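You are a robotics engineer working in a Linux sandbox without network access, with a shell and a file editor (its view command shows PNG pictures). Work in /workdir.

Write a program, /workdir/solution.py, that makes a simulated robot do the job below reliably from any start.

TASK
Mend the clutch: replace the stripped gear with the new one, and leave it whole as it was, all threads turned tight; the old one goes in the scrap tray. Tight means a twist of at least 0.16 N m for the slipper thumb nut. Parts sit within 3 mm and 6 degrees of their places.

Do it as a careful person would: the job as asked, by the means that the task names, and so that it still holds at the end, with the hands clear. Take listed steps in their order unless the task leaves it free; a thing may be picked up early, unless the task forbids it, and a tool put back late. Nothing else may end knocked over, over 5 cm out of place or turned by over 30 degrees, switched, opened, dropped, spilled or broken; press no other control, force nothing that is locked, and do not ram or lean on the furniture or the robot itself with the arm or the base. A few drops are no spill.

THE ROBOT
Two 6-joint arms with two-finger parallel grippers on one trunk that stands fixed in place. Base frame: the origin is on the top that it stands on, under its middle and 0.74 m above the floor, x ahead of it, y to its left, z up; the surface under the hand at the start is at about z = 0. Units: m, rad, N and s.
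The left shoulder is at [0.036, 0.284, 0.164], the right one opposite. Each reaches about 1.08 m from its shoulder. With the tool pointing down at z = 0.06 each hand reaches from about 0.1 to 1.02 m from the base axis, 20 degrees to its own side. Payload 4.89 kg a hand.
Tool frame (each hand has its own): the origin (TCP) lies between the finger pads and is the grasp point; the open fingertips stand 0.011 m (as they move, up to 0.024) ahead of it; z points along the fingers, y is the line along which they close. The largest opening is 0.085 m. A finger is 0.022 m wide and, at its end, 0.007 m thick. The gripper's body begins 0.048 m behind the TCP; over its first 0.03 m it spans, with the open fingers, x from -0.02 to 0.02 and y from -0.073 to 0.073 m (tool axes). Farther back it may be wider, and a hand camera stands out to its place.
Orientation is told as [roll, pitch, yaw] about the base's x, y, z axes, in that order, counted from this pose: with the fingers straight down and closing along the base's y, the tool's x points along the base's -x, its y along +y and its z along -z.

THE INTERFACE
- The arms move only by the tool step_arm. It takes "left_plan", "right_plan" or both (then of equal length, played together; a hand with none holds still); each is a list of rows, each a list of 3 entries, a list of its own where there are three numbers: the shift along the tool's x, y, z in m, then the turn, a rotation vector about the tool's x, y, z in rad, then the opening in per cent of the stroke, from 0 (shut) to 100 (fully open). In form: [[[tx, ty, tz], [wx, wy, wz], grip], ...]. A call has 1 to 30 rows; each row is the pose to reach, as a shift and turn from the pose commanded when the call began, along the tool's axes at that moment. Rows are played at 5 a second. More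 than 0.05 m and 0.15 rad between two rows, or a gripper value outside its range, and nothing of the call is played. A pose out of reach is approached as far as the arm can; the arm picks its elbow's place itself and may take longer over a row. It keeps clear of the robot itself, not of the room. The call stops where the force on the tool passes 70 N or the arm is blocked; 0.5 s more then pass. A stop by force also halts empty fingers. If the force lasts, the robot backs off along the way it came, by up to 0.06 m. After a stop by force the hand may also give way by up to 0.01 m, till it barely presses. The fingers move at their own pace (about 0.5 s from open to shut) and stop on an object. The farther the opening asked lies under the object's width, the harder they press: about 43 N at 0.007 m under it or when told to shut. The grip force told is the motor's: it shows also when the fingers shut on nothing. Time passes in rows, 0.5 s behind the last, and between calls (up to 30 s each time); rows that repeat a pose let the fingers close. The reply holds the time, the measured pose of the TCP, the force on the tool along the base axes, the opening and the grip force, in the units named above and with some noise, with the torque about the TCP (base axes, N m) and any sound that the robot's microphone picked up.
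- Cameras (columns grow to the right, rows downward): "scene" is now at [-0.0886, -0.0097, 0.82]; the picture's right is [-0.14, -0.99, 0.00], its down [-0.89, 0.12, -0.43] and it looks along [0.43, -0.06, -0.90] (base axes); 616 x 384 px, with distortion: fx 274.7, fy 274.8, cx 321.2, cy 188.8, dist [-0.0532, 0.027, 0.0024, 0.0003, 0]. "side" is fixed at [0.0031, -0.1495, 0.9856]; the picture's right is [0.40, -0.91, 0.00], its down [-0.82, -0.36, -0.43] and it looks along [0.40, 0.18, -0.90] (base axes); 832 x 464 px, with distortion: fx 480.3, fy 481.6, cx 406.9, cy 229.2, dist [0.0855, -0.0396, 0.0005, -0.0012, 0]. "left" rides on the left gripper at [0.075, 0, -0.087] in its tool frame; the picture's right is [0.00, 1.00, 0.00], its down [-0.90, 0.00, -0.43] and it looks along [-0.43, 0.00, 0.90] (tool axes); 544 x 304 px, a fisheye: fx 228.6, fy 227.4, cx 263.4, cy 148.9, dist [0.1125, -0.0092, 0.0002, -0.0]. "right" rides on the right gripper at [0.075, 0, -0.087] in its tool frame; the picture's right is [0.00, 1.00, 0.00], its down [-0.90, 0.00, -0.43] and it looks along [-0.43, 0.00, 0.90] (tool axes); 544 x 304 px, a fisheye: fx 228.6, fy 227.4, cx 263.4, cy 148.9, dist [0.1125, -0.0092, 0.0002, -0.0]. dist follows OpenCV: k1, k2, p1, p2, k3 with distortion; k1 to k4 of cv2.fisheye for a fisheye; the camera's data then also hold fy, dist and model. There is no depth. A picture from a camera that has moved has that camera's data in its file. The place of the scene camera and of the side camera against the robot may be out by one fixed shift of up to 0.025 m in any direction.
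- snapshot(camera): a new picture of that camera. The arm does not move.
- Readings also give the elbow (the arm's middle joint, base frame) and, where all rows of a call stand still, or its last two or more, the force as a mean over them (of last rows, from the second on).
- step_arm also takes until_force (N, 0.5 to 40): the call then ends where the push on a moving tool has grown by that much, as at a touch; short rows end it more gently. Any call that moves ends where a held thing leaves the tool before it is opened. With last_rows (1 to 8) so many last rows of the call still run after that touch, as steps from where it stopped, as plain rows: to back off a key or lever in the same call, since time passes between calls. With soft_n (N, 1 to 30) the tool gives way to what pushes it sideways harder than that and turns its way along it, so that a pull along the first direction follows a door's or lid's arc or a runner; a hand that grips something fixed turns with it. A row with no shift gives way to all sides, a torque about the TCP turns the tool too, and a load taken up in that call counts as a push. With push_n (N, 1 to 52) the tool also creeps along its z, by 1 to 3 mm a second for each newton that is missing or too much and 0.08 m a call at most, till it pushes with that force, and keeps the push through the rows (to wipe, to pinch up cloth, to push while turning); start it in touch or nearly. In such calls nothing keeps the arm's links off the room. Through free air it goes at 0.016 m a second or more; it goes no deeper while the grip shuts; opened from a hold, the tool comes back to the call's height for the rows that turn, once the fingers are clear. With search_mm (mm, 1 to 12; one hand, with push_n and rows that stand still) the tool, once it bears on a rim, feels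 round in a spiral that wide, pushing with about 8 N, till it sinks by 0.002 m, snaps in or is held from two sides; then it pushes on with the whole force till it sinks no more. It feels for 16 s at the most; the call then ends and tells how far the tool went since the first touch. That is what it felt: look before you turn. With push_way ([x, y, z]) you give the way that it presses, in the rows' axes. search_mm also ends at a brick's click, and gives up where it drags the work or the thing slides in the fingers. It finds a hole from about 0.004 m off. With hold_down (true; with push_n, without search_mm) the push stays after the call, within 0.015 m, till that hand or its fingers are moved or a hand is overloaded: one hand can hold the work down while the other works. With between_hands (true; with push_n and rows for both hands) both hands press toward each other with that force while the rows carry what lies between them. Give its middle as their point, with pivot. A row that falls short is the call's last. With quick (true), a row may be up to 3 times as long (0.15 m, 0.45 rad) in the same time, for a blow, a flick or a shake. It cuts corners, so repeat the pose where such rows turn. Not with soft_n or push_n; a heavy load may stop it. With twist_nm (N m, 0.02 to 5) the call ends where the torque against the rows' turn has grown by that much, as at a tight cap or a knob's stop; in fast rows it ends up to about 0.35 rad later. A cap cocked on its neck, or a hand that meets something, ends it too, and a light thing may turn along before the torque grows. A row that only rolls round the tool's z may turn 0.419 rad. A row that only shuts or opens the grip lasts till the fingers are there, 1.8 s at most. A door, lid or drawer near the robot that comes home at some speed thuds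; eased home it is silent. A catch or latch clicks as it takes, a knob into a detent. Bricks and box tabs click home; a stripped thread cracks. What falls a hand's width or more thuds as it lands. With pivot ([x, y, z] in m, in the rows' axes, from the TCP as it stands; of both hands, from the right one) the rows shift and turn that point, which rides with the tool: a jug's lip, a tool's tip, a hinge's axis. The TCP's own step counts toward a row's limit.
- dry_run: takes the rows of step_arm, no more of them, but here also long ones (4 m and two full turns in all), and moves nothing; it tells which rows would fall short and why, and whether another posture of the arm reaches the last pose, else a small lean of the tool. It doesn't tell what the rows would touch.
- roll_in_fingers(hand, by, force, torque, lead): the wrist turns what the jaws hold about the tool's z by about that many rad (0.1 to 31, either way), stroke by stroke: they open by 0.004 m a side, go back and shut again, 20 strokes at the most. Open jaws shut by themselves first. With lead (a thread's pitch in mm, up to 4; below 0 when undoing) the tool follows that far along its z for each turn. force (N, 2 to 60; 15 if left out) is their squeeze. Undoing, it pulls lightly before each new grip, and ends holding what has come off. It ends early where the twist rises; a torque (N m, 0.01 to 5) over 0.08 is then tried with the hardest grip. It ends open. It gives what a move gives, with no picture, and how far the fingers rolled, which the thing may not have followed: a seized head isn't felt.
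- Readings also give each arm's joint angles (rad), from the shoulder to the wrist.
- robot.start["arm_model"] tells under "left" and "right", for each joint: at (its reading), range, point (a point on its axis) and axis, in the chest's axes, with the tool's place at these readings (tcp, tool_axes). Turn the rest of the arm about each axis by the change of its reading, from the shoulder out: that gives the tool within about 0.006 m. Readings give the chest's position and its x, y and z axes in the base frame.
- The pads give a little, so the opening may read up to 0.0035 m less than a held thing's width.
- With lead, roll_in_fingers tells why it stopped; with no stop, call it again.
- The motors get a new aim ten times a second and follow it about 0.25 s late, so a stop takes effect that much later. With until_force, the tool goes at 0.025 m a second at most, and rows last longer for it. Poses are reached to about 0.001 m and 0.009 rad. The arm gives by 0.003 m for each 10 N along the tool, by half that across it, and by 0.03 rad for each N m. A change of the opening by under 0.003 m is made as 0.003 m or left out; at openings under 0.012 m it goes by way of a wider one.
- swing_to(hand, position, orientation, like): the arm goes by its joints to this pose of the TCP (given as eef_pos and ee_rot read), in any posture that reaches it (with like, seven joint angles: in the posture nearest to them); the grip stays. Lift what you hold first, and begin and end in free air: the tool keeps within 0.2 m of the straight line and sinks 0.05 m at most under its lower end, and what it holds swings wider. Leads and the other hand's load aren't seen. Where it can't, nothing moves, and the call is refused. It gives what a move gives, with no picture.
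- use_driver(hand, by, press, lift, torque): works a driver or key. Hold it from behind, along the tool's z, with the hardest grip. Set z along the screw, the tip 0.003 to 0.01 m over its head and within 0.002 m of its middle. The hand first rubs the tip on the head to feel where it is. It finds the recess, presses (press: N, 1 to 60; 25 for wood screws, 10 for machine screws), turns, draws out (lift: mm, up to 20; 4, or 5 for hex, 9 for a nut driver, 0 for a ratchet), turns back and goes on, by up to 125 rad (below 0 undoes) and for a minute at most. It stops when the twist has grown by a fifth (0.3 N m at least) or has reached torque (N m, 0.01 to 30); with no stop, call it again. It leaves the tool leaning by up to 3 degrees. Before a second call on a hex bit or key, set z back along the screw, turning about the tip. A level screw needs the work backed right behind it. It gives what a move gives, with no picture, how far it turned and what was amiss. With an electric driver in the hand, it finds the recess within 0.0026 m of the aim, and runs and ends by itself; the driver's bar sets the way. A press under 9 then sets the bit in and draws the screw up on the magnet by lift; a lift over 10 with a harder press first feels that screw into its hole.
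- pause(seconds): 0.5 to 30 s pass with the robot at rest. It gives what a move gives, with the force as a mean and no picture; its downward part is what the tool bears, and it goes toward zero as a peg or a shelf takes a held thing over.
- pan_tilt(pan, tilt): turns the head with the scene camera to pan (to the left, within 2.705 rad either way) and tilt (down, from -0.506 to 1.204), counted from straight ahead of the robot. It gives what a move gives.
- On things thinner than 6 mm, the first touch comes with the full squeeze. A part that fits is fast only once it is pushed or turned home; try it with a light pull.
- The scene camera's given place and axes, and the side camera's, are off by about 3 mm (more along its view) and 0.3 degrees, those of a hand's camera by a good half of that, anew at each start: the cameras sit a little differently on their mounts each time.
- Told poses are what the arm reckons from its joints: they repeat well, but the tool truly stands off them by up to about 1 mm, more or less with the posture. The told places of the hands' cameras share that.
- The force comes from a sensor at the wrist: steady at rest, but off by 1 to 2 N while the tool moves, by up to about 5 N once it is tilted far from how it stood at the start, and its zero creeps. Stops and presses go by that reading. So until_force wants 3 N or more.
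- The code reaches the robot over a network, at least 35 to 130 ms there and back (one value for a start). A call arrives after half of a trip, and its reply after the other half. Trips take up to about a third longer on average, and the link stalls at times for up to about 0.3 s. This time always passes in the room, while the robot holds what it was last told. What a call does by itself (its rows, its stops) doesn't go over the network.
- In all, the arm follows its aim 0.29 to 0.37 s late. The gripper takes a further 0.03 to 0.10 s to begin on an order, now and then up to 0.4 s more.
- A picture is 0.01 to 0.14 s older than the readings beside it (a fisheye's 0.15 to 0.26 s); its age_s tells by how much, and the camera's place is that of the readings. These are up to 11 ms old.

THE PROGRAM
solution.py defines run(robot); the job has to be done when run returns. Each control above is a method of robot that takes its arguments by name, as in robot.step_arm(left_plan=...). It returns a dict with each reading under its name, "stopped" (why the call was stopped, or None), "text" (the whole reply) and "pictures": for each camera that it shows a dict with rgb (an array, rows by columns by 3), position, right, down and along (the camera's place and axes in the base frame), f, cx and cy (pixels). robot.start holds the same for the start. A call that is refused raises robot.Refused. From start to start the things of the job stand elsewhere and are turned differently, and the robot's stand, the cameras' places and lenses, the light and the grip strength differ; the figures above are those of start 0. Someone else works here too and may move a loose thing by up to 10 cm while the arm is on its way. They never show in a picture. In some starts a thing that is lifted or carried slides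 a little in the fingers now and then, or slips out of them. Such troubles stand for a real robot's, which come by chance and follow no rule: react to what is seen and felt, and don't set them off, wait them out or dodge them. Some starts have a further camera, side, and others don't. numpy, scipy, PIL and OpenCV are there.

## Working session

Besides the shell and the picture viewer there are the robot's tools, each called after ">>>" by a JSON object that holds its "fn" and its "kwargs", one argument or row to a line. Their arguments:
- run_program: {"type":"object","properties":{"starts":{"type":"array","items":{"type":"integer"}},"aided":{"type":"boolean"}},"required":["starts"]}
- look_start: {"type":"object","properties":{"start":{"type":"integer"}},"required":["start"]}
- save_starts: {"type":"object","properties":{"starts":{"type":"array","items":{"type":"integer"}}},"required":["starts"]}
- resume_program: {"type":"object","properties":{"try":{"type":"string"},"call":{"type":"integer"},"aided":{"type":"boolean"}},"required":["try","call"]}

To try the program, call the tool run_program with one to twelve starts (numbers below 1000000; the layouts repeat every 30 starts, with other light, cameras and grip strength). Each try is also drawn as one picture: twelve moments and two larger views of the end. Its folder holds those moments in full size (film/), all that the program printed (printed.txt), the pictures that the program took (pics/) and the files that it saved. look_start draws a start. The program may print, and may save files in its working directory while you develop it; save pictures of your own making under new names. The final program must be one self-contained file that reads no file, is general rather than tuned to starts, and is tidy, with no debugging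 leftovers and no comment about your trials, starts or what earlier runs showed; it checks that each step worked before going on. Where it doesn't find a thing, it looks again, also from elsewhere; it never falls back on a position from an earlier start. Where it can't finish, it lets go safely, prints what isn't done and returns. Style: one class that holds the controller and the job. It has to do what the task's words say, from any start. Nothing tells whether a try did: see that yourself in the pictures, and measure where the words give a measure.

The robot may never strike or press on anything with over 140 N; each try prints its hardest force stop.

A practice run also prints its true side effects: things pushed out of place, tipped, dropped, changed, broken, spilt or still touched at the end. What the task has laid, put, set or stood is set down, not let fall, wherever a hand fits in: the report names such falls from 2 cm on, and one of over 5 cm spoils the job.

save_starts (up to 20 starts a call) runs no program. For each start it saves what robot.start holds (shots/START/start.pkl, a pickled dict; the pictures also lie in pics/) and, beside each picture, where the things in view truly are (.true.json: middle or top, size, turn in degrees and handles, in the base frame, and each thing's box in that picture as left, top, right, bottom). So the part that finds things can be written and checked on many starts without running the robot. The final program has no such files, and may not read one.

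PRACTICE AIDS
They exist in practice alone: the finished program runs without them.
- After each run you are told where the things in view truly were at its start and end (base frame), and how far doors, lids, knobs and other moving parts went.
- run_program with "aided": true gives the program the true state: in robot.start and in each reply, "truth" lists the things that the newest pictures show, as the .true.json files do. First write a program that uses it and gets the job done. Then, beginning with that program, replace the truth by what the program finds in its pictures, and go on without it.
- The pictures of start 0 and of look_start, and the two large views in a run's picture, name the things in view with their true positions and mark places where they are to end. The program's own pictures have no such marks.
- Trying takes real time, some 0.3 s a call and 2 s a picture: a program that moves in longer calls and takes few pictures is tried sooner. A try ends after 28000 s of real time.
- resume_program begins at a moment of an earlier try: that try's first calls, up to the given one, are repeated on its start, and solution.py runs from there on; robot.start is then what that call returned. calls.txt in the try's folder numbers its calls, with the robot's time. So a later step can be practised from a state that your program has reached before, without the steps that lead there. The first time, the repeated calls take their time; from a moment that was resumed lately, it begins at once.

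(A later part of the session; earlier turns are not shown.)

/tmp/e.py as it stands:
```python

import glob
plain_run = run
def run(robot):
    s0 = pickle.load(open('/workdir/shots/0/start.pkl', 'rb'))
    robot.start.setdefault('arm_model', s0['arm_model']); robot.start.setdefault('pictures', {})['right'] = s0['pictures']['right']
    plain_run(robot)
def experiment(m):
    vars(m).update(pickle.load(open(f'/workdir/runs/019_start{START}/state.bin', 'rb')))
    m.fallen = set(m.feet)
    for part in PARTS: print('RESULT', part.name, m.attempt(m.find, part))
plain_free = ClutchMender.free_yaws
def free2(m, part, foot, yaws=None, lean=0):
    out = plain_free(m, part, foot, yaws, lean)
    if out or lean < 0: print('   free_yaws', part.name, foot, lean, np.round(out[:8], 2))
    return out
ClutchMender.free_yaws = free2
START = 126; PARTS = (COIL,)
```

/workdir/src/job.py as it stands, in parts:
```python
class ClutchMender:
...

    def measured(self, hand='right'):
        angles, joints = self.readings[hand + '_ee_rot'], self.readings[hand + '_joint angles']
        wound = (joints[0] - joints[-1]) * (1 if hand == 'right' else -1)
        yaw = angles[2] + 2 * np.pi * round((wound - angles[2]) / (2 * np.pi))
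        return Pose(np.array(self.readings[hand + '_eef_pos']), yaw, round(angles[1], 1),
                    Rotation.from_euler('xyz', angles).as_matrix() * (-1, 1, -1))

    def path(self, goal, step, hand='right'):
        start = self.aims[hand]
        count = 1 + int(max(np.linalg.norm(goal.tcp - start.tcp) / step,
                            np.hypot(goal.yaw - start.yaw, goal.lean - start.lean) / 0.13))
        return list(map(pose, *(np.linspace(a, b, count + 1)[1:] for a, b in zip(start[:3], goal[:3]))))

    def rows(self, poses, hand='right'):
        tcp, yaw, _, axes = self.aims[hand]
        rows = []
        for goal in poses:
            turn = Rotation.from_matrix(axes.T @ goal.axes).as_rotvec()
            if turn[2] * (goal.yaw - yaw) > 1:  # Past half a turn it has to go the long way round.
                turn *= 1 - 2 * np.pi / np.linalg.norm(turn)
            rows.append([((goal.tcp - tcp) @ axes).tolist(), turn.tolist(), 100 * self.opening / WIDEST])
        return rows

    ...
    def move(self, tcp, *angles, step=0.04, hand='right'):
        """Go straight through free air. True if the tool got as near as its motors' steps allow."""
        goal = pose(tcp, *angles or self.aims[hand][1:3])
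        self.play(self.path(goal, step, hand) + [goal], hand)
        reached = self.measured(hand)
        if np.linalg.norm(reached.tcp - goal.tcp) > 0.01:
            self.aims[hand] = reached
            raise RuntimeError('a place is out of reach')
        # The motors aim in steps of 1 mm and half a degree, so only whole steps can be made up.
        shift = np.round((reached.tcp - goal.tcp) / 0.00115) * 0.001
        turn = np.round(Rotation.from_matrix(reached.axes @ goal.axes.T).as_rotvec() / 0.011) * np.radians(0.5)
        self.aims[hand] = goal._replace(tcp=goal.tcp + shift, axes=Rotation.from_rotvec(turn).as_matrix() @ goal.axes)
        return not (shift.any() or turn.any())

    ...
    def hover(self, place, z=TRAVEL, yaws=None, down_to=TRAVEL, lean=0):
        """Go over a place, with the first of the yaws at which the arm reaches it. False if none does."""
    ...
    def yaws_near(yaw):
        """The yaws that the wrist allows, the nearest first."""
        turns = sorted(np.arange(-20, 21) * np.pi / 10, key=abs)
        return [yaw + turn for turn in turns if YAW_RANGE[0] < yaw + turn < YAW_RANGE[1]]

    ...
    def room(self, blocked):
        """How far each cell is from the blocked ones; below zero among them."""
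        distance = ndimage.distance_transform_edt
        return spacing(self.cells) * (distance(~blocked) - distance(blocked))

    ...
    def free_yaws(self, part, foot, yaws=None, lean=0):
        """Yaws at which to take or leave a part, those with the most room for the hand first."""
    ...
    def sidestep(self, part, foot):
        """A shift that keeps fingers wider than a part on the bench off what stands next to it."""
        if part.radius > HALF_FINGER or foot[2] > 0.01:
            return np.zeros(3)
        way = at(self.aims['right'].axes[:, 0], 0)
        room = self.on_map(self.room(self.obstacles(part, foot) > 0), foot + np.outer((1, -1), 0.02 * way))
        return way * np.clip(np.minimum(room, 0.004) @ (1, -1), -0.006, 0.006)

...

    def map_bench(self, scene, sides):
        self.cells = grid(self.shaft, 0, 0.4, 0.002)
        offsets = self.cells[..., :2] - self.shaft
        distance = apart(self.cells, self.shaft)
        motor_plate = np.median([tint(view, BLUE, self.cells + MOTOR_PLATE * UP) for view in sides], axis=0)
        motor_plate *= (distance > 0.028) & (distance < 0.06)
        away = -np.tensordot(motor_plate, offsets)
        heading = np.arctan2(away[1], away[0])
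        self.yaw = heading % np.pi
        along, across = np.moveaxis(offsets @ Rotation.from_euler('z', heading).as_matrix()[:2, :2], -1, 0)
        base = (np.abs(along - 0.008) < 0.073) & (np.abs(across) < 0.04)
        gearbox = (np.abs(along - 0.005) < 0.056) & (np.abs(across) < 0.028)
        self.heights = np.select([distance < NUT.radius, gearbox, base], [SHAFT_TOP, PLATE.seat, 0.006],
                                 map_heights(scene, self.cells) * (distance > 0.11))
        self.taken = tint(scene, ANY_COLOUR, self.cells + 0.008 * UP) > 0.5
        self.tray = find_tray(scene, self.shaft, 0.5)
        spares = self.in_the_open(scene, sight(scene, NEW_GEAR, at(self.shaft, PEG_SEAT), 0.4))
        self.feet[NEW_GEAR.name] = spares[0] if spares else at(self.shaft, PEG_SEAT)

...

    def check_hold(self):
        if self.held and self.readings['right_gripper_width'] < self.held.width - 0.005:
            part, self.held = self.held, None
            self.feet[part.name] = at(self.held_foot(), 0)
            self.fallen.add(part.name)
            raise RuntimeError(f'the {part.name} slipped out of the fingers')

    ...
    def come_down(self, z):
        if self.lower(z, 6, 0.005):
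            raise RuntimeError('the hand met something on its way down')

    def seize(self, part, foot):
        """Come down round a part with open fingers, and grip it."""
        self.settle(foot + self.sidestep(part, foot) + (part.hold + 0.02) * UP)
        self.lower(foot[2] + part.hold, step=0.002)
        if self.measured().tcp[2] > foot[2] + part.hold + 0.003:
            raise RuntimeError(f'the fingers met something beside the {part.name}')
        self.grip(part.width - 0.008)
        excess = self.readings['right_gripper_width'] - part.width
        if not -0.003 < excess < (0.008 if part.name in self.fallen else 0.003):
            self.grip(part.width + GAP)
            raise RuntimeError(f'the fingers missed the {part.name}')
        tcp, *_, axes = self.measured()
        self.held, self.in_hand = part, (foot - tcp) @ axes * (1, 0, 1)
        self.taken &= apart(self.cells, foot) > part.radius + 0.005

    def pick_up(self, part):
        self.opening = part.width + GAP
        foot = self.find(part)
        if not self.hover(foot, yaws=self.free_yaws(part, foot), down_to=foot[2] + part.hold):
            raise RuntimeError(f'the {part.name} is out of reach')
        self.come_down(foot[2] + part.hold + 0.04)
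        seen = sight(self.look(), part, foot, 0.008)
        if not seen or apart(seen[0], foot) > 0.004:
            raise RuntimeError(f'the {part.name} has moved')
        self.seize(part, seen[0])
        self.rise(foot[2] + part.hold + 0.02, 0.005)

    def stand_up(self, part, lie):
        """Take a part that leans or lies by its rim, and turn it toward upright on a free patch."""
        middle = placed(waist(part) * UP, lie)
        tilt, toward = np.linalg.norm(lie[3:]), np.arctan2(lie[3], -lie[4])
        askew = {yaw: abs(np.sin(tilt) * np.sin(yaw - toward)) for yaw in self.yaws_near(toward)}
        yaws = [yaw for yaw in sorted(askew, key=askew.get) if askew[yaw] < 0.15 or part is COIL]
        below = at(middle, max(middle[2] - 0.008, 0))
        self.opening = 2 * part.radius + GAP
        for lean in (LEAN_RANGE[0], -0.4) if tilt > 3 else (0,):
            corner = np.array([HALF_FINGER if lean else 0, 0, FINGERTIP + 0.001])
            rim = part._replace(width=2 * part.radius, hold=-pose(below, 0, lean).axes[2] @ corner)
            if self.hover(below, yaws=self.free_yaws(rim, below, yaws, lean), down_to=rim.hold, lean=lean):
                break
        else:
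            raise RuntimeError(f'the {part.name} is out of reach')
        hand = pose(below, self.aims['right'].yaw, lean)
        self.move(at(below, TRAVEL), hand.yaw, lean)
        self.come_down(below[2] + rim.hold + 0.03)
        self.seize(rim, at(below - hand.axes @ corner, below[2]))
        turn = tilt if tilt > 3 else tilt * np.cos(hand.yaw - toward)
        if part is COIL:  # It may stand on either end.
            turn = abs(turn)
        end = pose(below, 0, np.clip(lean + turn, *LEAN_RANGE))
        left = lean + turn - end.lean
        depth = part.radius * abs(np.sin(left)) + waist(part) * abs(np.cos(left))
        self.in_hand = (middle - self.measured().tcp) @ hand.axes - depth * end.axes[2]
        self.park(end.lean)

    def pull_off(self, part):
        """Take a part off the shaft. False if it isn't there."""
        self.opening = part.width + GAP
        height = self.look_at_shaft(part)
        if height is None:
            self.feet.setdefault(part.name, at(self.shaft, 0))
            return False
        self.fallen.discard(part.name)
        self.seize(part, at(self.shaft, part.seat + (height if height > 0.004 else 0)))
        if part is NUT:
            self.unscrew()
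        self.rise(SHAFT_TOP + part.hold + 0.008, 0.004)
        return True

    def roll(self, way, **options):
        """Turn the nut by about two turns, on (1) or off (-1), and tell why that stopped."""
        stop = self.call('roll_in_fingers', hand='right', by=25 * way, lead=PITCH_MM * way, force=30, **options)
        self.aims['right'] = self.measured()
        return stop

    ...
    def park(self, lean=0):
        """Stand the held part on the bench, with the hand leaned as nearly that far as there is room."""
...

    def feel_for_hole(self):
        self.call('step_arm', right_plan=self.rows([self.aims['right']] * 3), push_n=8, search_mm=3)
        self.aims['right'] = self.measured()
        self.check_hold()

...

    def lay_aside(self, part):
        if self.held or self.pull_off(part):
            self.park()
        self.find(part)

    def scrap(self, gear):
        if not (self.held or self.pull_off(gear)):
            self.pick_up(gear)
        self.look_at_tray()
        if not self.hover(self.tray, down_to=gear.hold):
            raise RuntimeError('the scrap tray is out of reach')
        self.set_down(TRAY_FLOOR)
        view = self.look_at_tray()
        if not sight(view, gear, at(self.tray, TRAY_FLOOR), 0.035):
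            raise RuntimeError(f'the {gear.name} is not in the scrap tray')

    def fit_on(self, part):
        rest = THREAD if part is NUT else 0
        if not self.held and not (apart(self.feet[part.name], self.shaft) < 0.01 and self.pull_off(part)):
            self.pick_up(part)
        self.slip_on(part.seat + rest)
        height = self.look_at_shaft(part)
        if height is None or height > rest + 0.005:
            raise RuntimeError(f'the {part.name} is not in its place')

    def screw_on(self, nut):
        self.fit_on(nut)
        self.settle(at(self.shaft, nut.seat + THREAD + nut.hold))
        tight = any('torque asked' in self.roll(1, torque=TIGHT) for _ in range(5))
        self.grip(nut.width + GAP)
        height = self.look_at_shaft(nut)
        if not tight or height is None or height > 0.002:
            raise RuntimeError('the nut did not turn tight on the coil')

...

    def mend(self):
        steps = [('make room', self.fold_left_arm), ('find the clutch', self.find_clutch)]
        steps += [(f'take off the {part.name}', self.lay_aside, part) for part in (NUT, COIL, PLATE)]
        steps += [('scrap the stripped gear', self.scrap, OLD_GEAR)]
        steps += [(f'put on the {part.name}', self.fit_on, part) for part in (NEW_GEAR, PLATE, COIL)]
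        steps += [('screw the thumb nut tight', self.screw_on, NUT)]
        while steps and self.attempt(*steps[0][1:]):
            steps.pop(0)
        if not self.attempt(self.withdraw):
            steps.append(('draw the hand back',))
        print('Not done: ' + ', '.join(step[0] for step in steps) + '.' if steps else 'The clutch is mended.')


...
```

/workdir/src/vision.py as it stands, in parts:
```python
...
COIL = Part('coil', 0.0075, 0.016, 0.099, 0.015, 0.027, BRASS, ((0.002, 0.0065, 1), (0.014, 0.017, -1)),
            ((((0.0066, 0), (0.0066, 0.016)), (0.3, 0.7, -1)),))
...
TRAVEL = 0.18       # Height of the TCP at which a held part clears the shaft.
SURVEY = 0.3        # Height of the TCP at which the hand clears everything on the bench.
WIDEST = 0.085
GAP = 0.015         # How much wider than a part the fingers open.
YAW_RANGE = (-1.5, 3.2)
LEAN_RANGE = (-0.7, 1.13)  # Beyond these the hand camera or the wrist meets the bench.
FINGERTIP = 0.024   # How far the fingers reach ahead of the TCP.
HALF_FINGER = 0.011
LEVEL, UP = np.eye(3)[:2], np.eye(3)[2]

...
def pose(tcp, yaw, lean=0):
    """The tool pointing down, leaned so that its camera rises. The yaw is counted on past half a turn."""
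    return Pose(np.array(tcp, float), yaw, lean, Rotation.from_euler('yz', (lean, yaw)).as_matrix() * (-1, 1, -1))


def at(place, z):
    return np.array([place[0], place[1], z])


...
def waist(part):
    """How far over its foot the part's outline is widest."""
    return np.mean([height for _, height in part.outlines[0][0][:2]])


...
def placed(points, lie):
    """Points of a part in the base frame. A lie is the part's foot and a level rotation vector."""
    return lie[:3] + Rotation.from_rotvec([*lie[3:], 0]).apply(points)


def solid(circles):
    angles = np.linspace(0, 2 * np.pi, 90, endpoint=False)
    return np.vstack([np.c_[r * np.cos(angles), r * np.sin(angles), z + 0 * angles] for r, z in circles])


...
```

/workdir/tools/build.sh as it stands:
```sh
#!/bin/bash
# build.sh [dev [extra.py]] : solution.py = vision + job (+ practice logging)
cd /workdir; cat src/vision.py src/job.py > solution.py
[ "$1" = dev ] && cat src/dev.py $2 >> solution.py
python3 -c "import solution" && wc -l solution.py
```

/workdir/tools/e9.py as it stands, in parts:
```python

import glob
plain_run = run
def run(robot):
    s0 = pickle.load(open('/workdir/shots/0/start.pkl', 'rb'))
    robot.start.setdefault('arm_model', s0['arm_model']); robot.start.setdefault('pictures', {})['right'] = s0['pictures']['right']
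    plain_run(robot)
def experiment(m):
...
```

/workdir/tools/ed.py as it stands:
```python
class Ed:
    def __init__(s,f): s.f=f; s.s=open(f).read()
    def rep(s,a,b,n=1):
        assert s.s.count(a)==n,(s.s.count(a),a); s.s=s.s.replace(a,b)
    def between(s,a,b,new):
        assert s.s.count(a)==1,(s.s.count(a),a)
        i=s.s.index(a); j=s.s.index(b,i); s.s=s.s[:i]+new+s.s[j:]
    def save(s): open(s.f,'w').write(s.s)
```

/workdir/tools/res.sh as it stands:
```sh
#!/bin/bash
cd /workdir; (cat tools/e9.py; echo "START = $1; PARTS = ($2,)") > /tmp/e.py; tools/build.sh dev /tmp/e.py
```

>>> {"fn": "resume_program", "kwargs": {
  "try": "019_start128",
  "call": 116
}}

```text
start 128: the program ran to its end; ended at 409 s after 53 calls; force stops 0; side effects: sl worn was dropped, not set down; picture: runs/032_start128/film.png
truly, at the start (base frame, m): new gear middle [0.261, 0.135, 0.02], turned -119.0 degrees; pressure plate middle [0.24, -0.05, 0.093], turned -90.0 degrees; slipper coil middle [0.24, -0.05, 0.107], turned -90.0 degrees; slipper thumb nut middle [0.24, -0.05, 0.121], turned -90.0 degrees; stripped gear middle [0.24, -0.05, 0.083], turned -90.0 degrees; scrap tray top [0.332, -0.22, 0.004], turned -90.0 degrees; leaflet middle [0.512, -0.052, 0.133], turned -91.0 degrees; buggy wheel middle [0.6, -0.37, 0.013], turned 90.0 degrees; buggy wheel middle [0.53, -0.48, 0.013], turned 165.0 degrees; scrap tray middle [0.332, -0.22, 0.012], turned -90.0 degrees; rod end middle [0.323, 0.255, 0.027], turned -90.0 degrees; gear board middle [0.3, 0.113, 0.011], turned -119.0 degrees; short green coil middle [0.323, 0.309, 0.042], turned -90.0 degrees; buggy wheel middle [0.615, -0.45, 0.013], turned 115.0 degrees
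truly, at the end (base frame, m): new gear middle [0.253, 0.067, 0.004], turned -126.0 degrees; pressure plate middle [0.377, -0.042, 0.006], turned 39.0 degrees; slipper coil middle [0.39, -0.074, 0.008], turned -98.0 degrees; slipper thumb nut middle [0.363, 0.003, 0.006], turned 72.0 degrees; stripped gear middle [0.328, -0.207, 0.008], turned -134.0 degrees; scrap tray top [0.332, -0.22, 0.004], turned -90.0 degrees; gear board middle [0.3, 0.114, 0.011], turned -119.0 degrees; leaflet middle [0.512, -0.052, 0.133], turned -91.0 degrees; scrap tray middle [0.332, -0.22, 0.012], turned -90.0 degrees; rod end middle [0.323, 0.255, 0.027], turned -90.0 degrees; spring cup middle [0.251, 0.255, 0.019], turned -90.0 degrees; clutch board middle [0.205, -0.255, 0.011], turned -90.0 degrees; peg board middle [0.285, 0.282, 0.01], turned -90.0 degrees; short green coil middle [0.323, 0.309, 0.042], turned -90.0 degrees; preload collar middle [0.251, 0.309, 0.013], turned -90.0 degrees
```

```bash
cd /workdir && d=$(ls -d runs/*_start128 | tail -1); echo $d; cut -c1-220 $d/log.txt | head -22; awk 'length>112{print FILENAME":"FNR": "length}' src/vision.py src/job.py
```

```text
runs/032_start128
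(0.04, 0.14) True (array([0.0404, 0.1403, 0.1794]), 1.543, 0.0)
(0.24, -0.05) True (array([ 0.2403, -0.0499,  0.1813]), 1.543, 0.0)
(0.02, 0.16) False (array([ 0.2403, -0.0499,  0.1813]), 1.543, 0.0)
(0.3, -0.2) True (array([ 0.3004, -0.1997,  0.1814]), 1.543, 0.0)
(0.04, 0.1) True (array([0.0402, 0.1006, 0.1803]), 1.543, 0.0)
(0.24, -0.05) True (array([ 0.2405, -0.0512,  0.1808]), 1.543, 0.0)
3.1 True (array([0.3006, 0.0003, 0.1812]), 3.099, 0.0) 385.1
-1.4 True (array([0.3   , 0.0001, 0.1811]), -1.4, -0.0) 393.8
3.15 True (array([0.2992, 0.0003, 0.1806]), 3.1521853071795864, 0.0) 402.7
-0.3 True (array([0.3004, 0.0002, 0.1808]), -0.3, 0.0) 409.1
CLOCK 409.1 calls 53
src/vision.py:33: 115
src/vision.py:61: 114
src/vision.py:196: 118
src/vision.py:207: 115
src/vision.py:281: 115
src/job.py:85: 118
src/job.py:215: 115
src/job.py:294: 113
src/job.py:313: 113
src/job.py:469: 115
```

```bash
cd /workdir && python3 - <<'E'
import sys; sys.path.insert(0,'tools')
from ed import Ed
e=Ed('src/job.py')
e.between("    def stand_up(","    def pull_off(",'''    def take_by_rim(self, part, middle, yaws, leans):
        """Grip a fallen part at its widest, with the first of the leans for which there is room."""
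        below = at(middle, max(middle[2] - 0.008, 0))
        self.opening = 2 * part.radius + GAP
        for lean in leans:
            corner = np.array([HALF_FINGER if lean else 0, 0, FINGERTIP + 0.001])  # The fingers' lowest point.
            rim = part._replace(width=2 * part.radius, hold=-pose(below, 0, lean).axes[2] @ corner)
            if self.hover(below, yaws=self.free_yaws(rim, below, yaws, lean), down_to=rim.hold, lean=lean):
                self.move(at(below, TRAVEL), self.aims['right'].yaw, lean)
                self.come_down(below[2] + rim.hold + 0.03)
                self.seize(rim, at(below - self.aims['right'].axes @ corner, below[2]))
                return
        raise RuntimeError(f'the {part.name} is out of reach')

    def stand_up(self, part, lie):
        """Turn a part that leans or lies as far toward upright as the hand can, and park it."""
        middle = placed(waist(part) * UP, lie)
        tilt, toward = np.linalg.norm(lie[3:]), np.arctan2(lie[3], -lie[4])
        upside_down = tilt > 3
        askew = {yaw: abs(np.sin(tilt) * np.sin(yaw - toward)) for yaw in self.yaws_near(toward)}
        yaws = [yaw for yaw in sorted(askew, key=askew.get) if askew[yaw] < 0.15 or part is COIL]
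        self.take_by_rim(part, middle, yaws, (LEAN_RANGE[0], -0.4) if upside_down else (0,))

        hand = self.aims['right']
        turn = tilt if upside_down else tilt * np.cos(hand.yaw - toward)
        wanted = hand.lean + (abs(turn) if part is COIL else turn)  # The coil may stand on either end.
        end = pose(middle, 0, np.clip(wanted, *LEAN_RANGE))
        depth = np.abs([np.sin(wanted - end.lean), np.cos(wanted - end.lean)]) @ (part.radius, waist(part))
        self.in_hand = (middle - self.measured().tcp) @ hand.axes - depth * end.axes[2]
        self.park(end.lean)

''')
doc={
"    def measured(self, hand='right'):\n":"The tool's pose as the arm reads it; the joints tell how far the wrist is wound.",
"    def path(self, goal, step, hand='right'):\n":"Poses on the straight way to a goal, one for each row.",
"    def rows(self, poses, hand='right'):\n":"The plan for step_arm that leads through the poses.",
"    def map_bench(self, scene, sides):\n":"Note how the gearbox is turned, what stands round it, and where tray and new gear are.",
"    def check_hold(self):\n":"Notice when the fingers have shut on nothing.",
"    def pick_up(self, part):\n":"Take a loose part, after a last look from close by.",
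"    def feel_for_hole(self):\n":"Wiggle a part that has caught on the shaft.",
"    def scrap(self, gear):\n":"Set the gear down in the scrap tray, and see that it lies there.",
"    def fit_on(self, part):\n":"Put a part on the shaft, and see that it is down on its seat or its thread.",
"    def screw_on(self, nut):\n":"Turn the nut down till the wrist feels it tight, and see that it sits on the coil.",
"    def lay_aside(self, part):\n":"Take a part off the shaft, and see that it stands on the bench.",
"    def mend(self):\n":"Do the steps in their order, and tell which are left if one can't be done.",
}
for k,v in doc.items(): e.rep(k,k+f'        """{v}"""\n')
e.rep('"""Turn the nut by about two turns, on (1) or off (-1), and tell why that stopped."""','"""Give the nut a few turns, on (1) or off (-1), and tell why that stopped."""')
e.rep("""        # The motors aim in steps of 1 mm""","""        # The motors aim in steps of 1 mm""")
e.save()
e=Ed('src/vision.py')
e.rep("HALF_FINGER = 0.011\n","")
e.rep("WIDEST = 0.085\n","WIDEST = 0.085\nHALF_FINGER = 0.011\n")
e.rep("def solid(circles):\n",'def solid(circles):\n    """Points on circles round a part\'s axis."""\n')
e.save()
E
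tools/build.sh; python3 -m pyflakes solution.py 2>&1 | head; awk 'length>120' solution.py; grep -nE "open\(|pickle|truth|start [0-9]" solution.py; grep -n "#" solution.py | cut -c1-150 | sed 's/  */ /g' | head -70; python3 tools/t6.py 2>&1 | tail -12
```

```text
914 solution.py
python3.13: No module named pyflakes
606:        spares = self.in_the_open(scene, sight(scene, NEW_GEAR, at(self.shaft, PEG_SEAT), 0.4))
609:    def in_the_open(self, view, feet):
618:            for guess in self.in_the_open(view, peaks(*match(view, part, last, view.eye[2] / 2), 0.5))[:3]:
18:# Colours as (hue, hue tolerance, least saturation), once the picture is balanced on the bench.
20:WHITE = None # Told by being brighter than its surroundings.
22:# seat: height of the foot on the shaft. width: what the fingers close on. hold: TCP over the foot.
23:# zones: rings (from, to, weight) round the axis where the colour is wanted, or is not.
24:# outlines: the circles (radius, height) that span an outline, the widest two first, and the mix of
25:# red, green and blue that falls outward over it.
40:MOTOR_PLATE = 0.07 # Height of the blue plate under the pinion.
41:THREAD = 0.006 # How far the nut travels on its thread.
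43:TIGHT = 0.3 # N m, with a margin over the 0.16 asked for.
44:PEG_SEAT = 0.016 # Height of the spare gear's foot on its peg.
46:TRAVEL = 0.18 # Height of the TCP at which a held part clears the shaft.
47:SURVEY = 0.3 # Height of the TCP at which the hand clears everything on the bench.
50:GAP = 0.015 # How much wider than a part the fingers open.
52:LEAN_RANGE = (-0.7, 1.13) # Beyond these the hand camera or the wrist meets the bench.
53:FINGERTIP = 0.024 # How far the fingers reach ahead of the TCP.
81: hsv[..., 1] *= np.maximum(hsv[..., 2] / 0.7, 1) # Glare makes a colour pale.
247: # A disc may lean at any angle; the others stand or lie on their side.
267: least = 0.3 if part is COIL else 0.65 # The shaft hides much of the coil.
338: self.shaft = None # Where the shaft stands.
339: self.yaw = 0.0 # The yaw at which the fingers pass on both sides of the pinion.
340: self.tray = None # Where the scrap tray was last seen.
341: self.cells = None # A grid over the bench,
342: self.heights = None # the heights of the fixed things on it,
343: self.taken = None # and where the small loose things lie.
344: self.feet = {} # Where the parts were last seen or let go,
345: self.fallen = set() # and which of them may not be upright.
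346: self.setbacks = [] # The poses at which something went wrong.
347: self.held = None # The part in the fingers,
348: self.in_hand = None # and its foot in the tool's axes.
350: # Moving
378: if turn[2] * (goal.yaw - yaw) > 1: # Past half a turn it has to go the long way round.
408: # The motors aim in steps of 1 mm and half a degree, so only whole steps can be made up.
437: if inner[0] < 0.1: # The trunk may stand in the straight way.
476: # Seeing
479: self.call('pause', seconds=0.5) # A picture lags behind the readings.
517: strange = (apart(self.cells, self.shaft) > 0.28) & (distance > 0.12) # Things there may be tall.
526: # Fingers, links, body, camera, neck and wrist: extents along x, along y and back from the tip.
540: ease = np.sum(np.minimum(gaps, 4 * gaps), axis=0) # An overlap weighs more than spare room.
543: # A hand that leans far has to point back toward the arm's base, or the forearm would hang below it.
669: # Handling
726: corner = np.array([HALF_FINGER if lean else 0, 0, FINGERTIP + 0.001]) # The fingers' lowest point.
746: wanted = hand.lean + (abs(turn) if part is COIL else turn) # The coil may stand on either end.
842: # The job
loose nut hi           16 [1. 1. 1.] [0.91 1.   1.  ] [1.   2.24 4.  ] [0.05 0.81 2.39] [0.35 0.56 0.95] [0.23 0.37 0.57]
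loose nut lo           16 [1. 1. 1.] [0.84 0.91 0.97] [1.41 3.16 4.12] [0.14 0.61 1.19] [0.   0.   0.37] [0.  0.  0.2]
loose plate hi         17 [1. 1. 1.] [1. 1. 1.] [1.   2.   3.16] [0.14 0.85 1.89] [0.19 0.22 0.45] [0.13 0.14 0.29]
loose plate lo         17 [0.31 1.   1.  ] [0.2 1.  1. ] [1.   2.   5.39] [0.09 0.51 4.61] [0.12 0.23 0.26] [0.08 0.14 0.18]
shaft coil False       32 [-0.22 -0.16 -0.07] [0.   0.11 0.27] [-1.87  0.87  8.45] [0.11 0.19 0.27]
shaft coil True        16 [0.39 0.44 0.52] [0.42 0.61 0.81] [-3.81 -1.74 -0.09] [0.39 0.44 0.52]
shaft new False        65 [-0.15  0.01  0.1 ] [0.06 0.29 0.81] [-5.47  1.75  7.38] [0.33 0.44 0.62]
shaft nut False        48 [-0.  0.  0.] [0.   0.1  0.19] [-6.73 -2.33  6.26] [0. 0. 0.]
shaft nut True         17 [1. 1. 1.] [0.83 0.99 1.  ] [-0.29  0.23  1.18] [1. 1. 1.]
shaft plate False      16 [0. 0. 0.] [0.   0.19 0.28] [ 0.    8.99 10.59] [0. 0. 0.]
shaft plate True       16 [0.93 0.94 0.95] [0.74 0.94 0.96] [-0.54  0.34  1.17] [0.93 0.94 0.95]
shaft stripped True    16 [0.84 0.87 0.89] [0.67 0.88 0.92] [-0.9  -0.27  0.73] [0.84 0.87 0.89]
```

```bash
cd /workdir && tools/res.sh 125 "PLATE, OLD_GEAR, COIL"
```

```text
1007 solution.py
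```

>>> {"fn": "resume_program", "kwargs": {
  "try": "019_start125",
  "call": 113,
  "aided": true
}}

```text
start 125: the program ran to its end; ended at 961 s after 388 calls; force stops 0; side effects: sl worn was dropped, not set down; picture: runs/033_start125/film.png
truly, at the start (base frame, m): new gear middle [0.198, 0.207, 0.02], turned -92.0 degrees; pressure plate middle [0.24, 0.05, 0.093], turned -90.0 degrees; slipper coil middle [0.24, 0.05, 0.107], turned -90.0 degrees; slipper thumb nut middle [0.24, 0.05, 0.121], turned -90.0 degrees; stripped gear middle [0.24, 0.05, 0.083], turned -90.0 degrees; scrap tray top [0.332, -0.12, 0.004], turned -90.0 degrees; leaflet middle [0.542, 0.042, 0.133], turned -86.0 degrees; short green coil middle [0.323, 0.409, 0.042], turned -90.0 degrees; leaflet middle [0.519, 0.56, 0.133], turned -90.0 degrees; rod end middle [0.323, 0.355, 0.027], turned -90.0 degrees; buggy wheel middle [0.6, -0.27, 0.013], turned 90.0 degrees; scrap tray middle [0.332, -0.12, 0.012], turned -90.0 degrees; spring cup middle [0.251, 0.355, 0.019], turned -90.0 degrees; peg board middle [0.285, 0.382, 0.01], turned -90.0 degrees; preload collar middle [0.251, 0.409, 0.013], turned -90.0 degrees
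truly, at the end (base frame, m): new gear middle [0.22, 0.178, 0.012], turned -115.0 degrees; pressure plate middle [0.148, 0.024, 0.006], turned -178.0 degrees; slipper coil middle [0.359, -0.046, 0.007], turned -10.0 degrees; slipper thumb nut middle [0.381, -0.148, 0.016], turned -134.0 degrees; stripped gear middle [0.315, -0.029, 0.004], turned -138.0 degrees; scrap tray top [0.331, -0.123, 0.004], turned -91.0 degrees; scrap tray middle [0.331, -0.123, 0.012], turned -91.0 degrees; clutch board middle [0.205, -0.155, 0.011], turned -90.0 degrees; leaflet middle [0.542, 0.042, 0.133], turned -86.0 degrees; gear board middle [0.242, 0.206, 0.011], turned -93.0 degrees; buggy wheel middle [0.6, -0.27, 0.013], turned 90.0 degrees; buggy wheel middle [0.53, -0.38, 0.013], turned 165.0 degrees; buggy wheel middle [0.615, -0.35, 0.013], turned 115.0 degrees; rod end middle [0.323, 0.355, 0.027], turned -90.0 degrees; spring cup middle [0.251, 0.355, 0.019], turned -90.0 degrees; peg board middle [0.285, 0.382, 0.01], turned -90.0 degrees
Trouble: the fingers met something beside the stripped gear. Trouble: the fingers met something beside the stripped gear. Trouble: the fingers met something beside the stripped gear. Trouble: the fingers met something beside the stripped gear. Trouble: the fingers met something beside the stripped gear. Trouble: the fingers met something beside the stripped gear. Trouble: the fingers met something beside the coil. Trouble: the fingers met something beside the coil. Trouble: the fingers met somet
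```

```bash
cd /workdir && d=$(ls -d runs/*_start125 | tail -1); echo $d; cut -c1-170 $d/log.txt | grep -E "find_lie|MOVED|Trouble|RESULT|END|Error|Trace|seize" | head -50
```

```text
runs/033_start125
17 find_lie [view view view] pressure plate [0.3496 0.0349 0.    ] -> [0.3494 0.0319 0.0127 3.1416 0.    ] 
26 seize pressure plate [0.3494 0.0323 0.0032] -> None | tcp [0.3485, 0.0323, 0.0314] F [0.6, 0.4, 0.8] w 0.0384 in_hand [ 0.011 -0.     0.026] []
    35 MOVED pressure plate [0.352, -0.278, 0.028] -> [0.352, -0.303, 0.006] -115.0 180 t 426.3 hand [0.352, -0.2533, 0.0287]
50 find_lie [view view] pressure plate [ 0.3514 -0.3006  0.    ] -> [ 0.3517 -0.3027  0.012   3.1416  0.    ] 
58 seize pressure plate [ 0.358  -0.3072  0.0025] -> None | tcp [0.3578, -0.3074, 0.0295] F [0.9, -1.0, -0.1] w 0.0381 in_hand [ 0.0174 -0.      0.0207] []
    67 MOVED pressure plate [0.151, 0.011, 0.02] -> [0.148, 0.024, 0.006] -178.0 0 t 487.8 hand [0.1432, 0.0348, 0.0214]
85 find_lie [view view view] pressure plate [0.1466 0.0245 0.    ] -> [0.1471 0.0241 0.0005 0.0067 0.0641] 
RESULT pressure plate True
105 find_lie [view view view] stripped gear [ 0.3209 -0.028   0.    ] -> [ 0.3204 -0.0297  0.0071 -0.094  -0.3155] 
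Trouble: the fingers met something beside the stripped gear.
128 find_lie [view view view] stripped gear [ 0.3209 -0.028   0.    ] -> [ 0.3204 -0.0299  0.0078 -0.0922 -0.3209] 
Trouble: the fingers met something beside the stripped gear.
151 find_lie [view view view] stripped gear [ 0.3199 -0.027   0.    ] -> [ 0.3205 -0.0297  0.0078 -0.0915 -0.3252] 
Trouble: the fingers met something beside the stripped gear.
175 find_lie [view view view] stripped gear [ 0.3209 -0.028   0.    ] -> [ 0.3206 -0.0298  0.0072 -0.0952 -0.3238] 
Trouble: the fingers met something beside the stripped gear.
199 find_lie [view view view] stripped gear [ 0.3209 -0.028   0.    ] -> [ 0.3204 -0.0298  0.0081 -0.0976 -0.3231] 
Trouble: the fingers met something beside the stripped gear.
223 find_lie [view view view] stripped gear [ 0.3209 -0.028   0.    ] -> [ 0.3204 -0.0299  0.0075 -0.0934 -0.3187] 
Trouble: the fingers met something beside the stripped gear.
RESULT stripped gear False
247 find_lie [view view view] coil [ 0.3419 -0.0413  0.    ] -> [ 0.3443 -0.0342  0.0072  1.5708  0.    ] 
Trouble: the fingers met something beside the coil.
271 find_lie [view view view] coil [ 0.3409 -0.0403  0.    ] -> [ 0.3444 -0.034   0.0069  1.5708  0.    ] 
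Trouble: the fingers met something beside the coil.
295 find_lie [view view view] coil [ 0.3419 -0.0413  0.    ] -> [ 0.3439 -0.0346  0.0072  1.5708  0.    ] 
Trouble: the fingers met something beside the coil.
320 find_lie [view view view] coil [ 0.3419 -0.0413  0.    ] -> [ 0.3437 -0.0345  0.0076  1.5708  0.    ] 
Trouble: the fingers met something beside the coil.
    328 MOVED stripped gear [0.318, -0.029, 0.011] -> [0.315, -0.029, 0.01] -140.0 15 t 873.5 hand [0.3446, -0.042, 0.1799]
344 find_lie [view view view] coil [ 0.2229 -0.0723  0.    ] -> None 
356 find_lie [view view view] coil [ 0.3419 -0.0423  0.    ] -> [ 0.3433 -0.0356  0.0067  1.5708  0.    ] 
Trouble: the fingers met something beside the coil.
    364 MOVED slipper coil [0.344, -0.044, 0.007] -> [0.359, -0.046, 0.007] -10.0 90 t 926.8 hand [0.343, -0.0442, 0.1805]
    364 MOVED stripped gear [0.315, -0.029, 0.01] -> [0.315, -0.029, 0.004] -138.0 0 t 926.8 hand [0.343, -0.0442, 0.1805]
380 find_lie [view view view] coil [ 0.3579 -0.0463  0.    ] -> [ 0.3569 -0.0542  0.0064 -1.5365  0.3266] 
    388 MOVED slipper thumb nut [0.359, -0.155, 0.01] -> [0.379, -0.146, 0.02] -125.0 61 t 960.8 hand [0.3592, -0.0463, 0.0453]
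    388 MOVED scrap tray [0.334, -0.123, 0.012] -> [0.331, -0.123, 0.012] -91.0 0 t 960.8 hand [0.3592, -0.0463, 0.0453]
Trouble: the fingers met something beside the coil.
RESULT coil False
END new gear [0.22, 0.178, 0.012] -115.0 0
END pressure plate [0.148, 0.024, 0.006] -178.0 0
END slipper coil [0.359, -0.046, 0.007] -10.0 90
END slipper thumb nut [0.379, -0.146, 0.02] -125.0 61
END stripped gear [0.315, -0.029, 0.004] -138.0 0
```

```bash
cd /workdir && python3 - <<'E'
import sys; sys.path.insert(0,'tools')
from ed import Ed
e=Ed('src/job.py')
e.rep("askew[yaw] < 0.15","askew[yaw] < 0.35")
e.rep("self.sidestep(part, foot) + (part.hold + 0.02) * UP","self.sidestep(part, foot) + (part.hold + 0.025) * UP")
e.save()
E
tools/build.sh; rm -rf src_v3; cp -r src src_v3; md5sum solution.py
```

```text
914 solution.py
3c61704fab911fd26c1ebedbd49a70f0  solution.py
```

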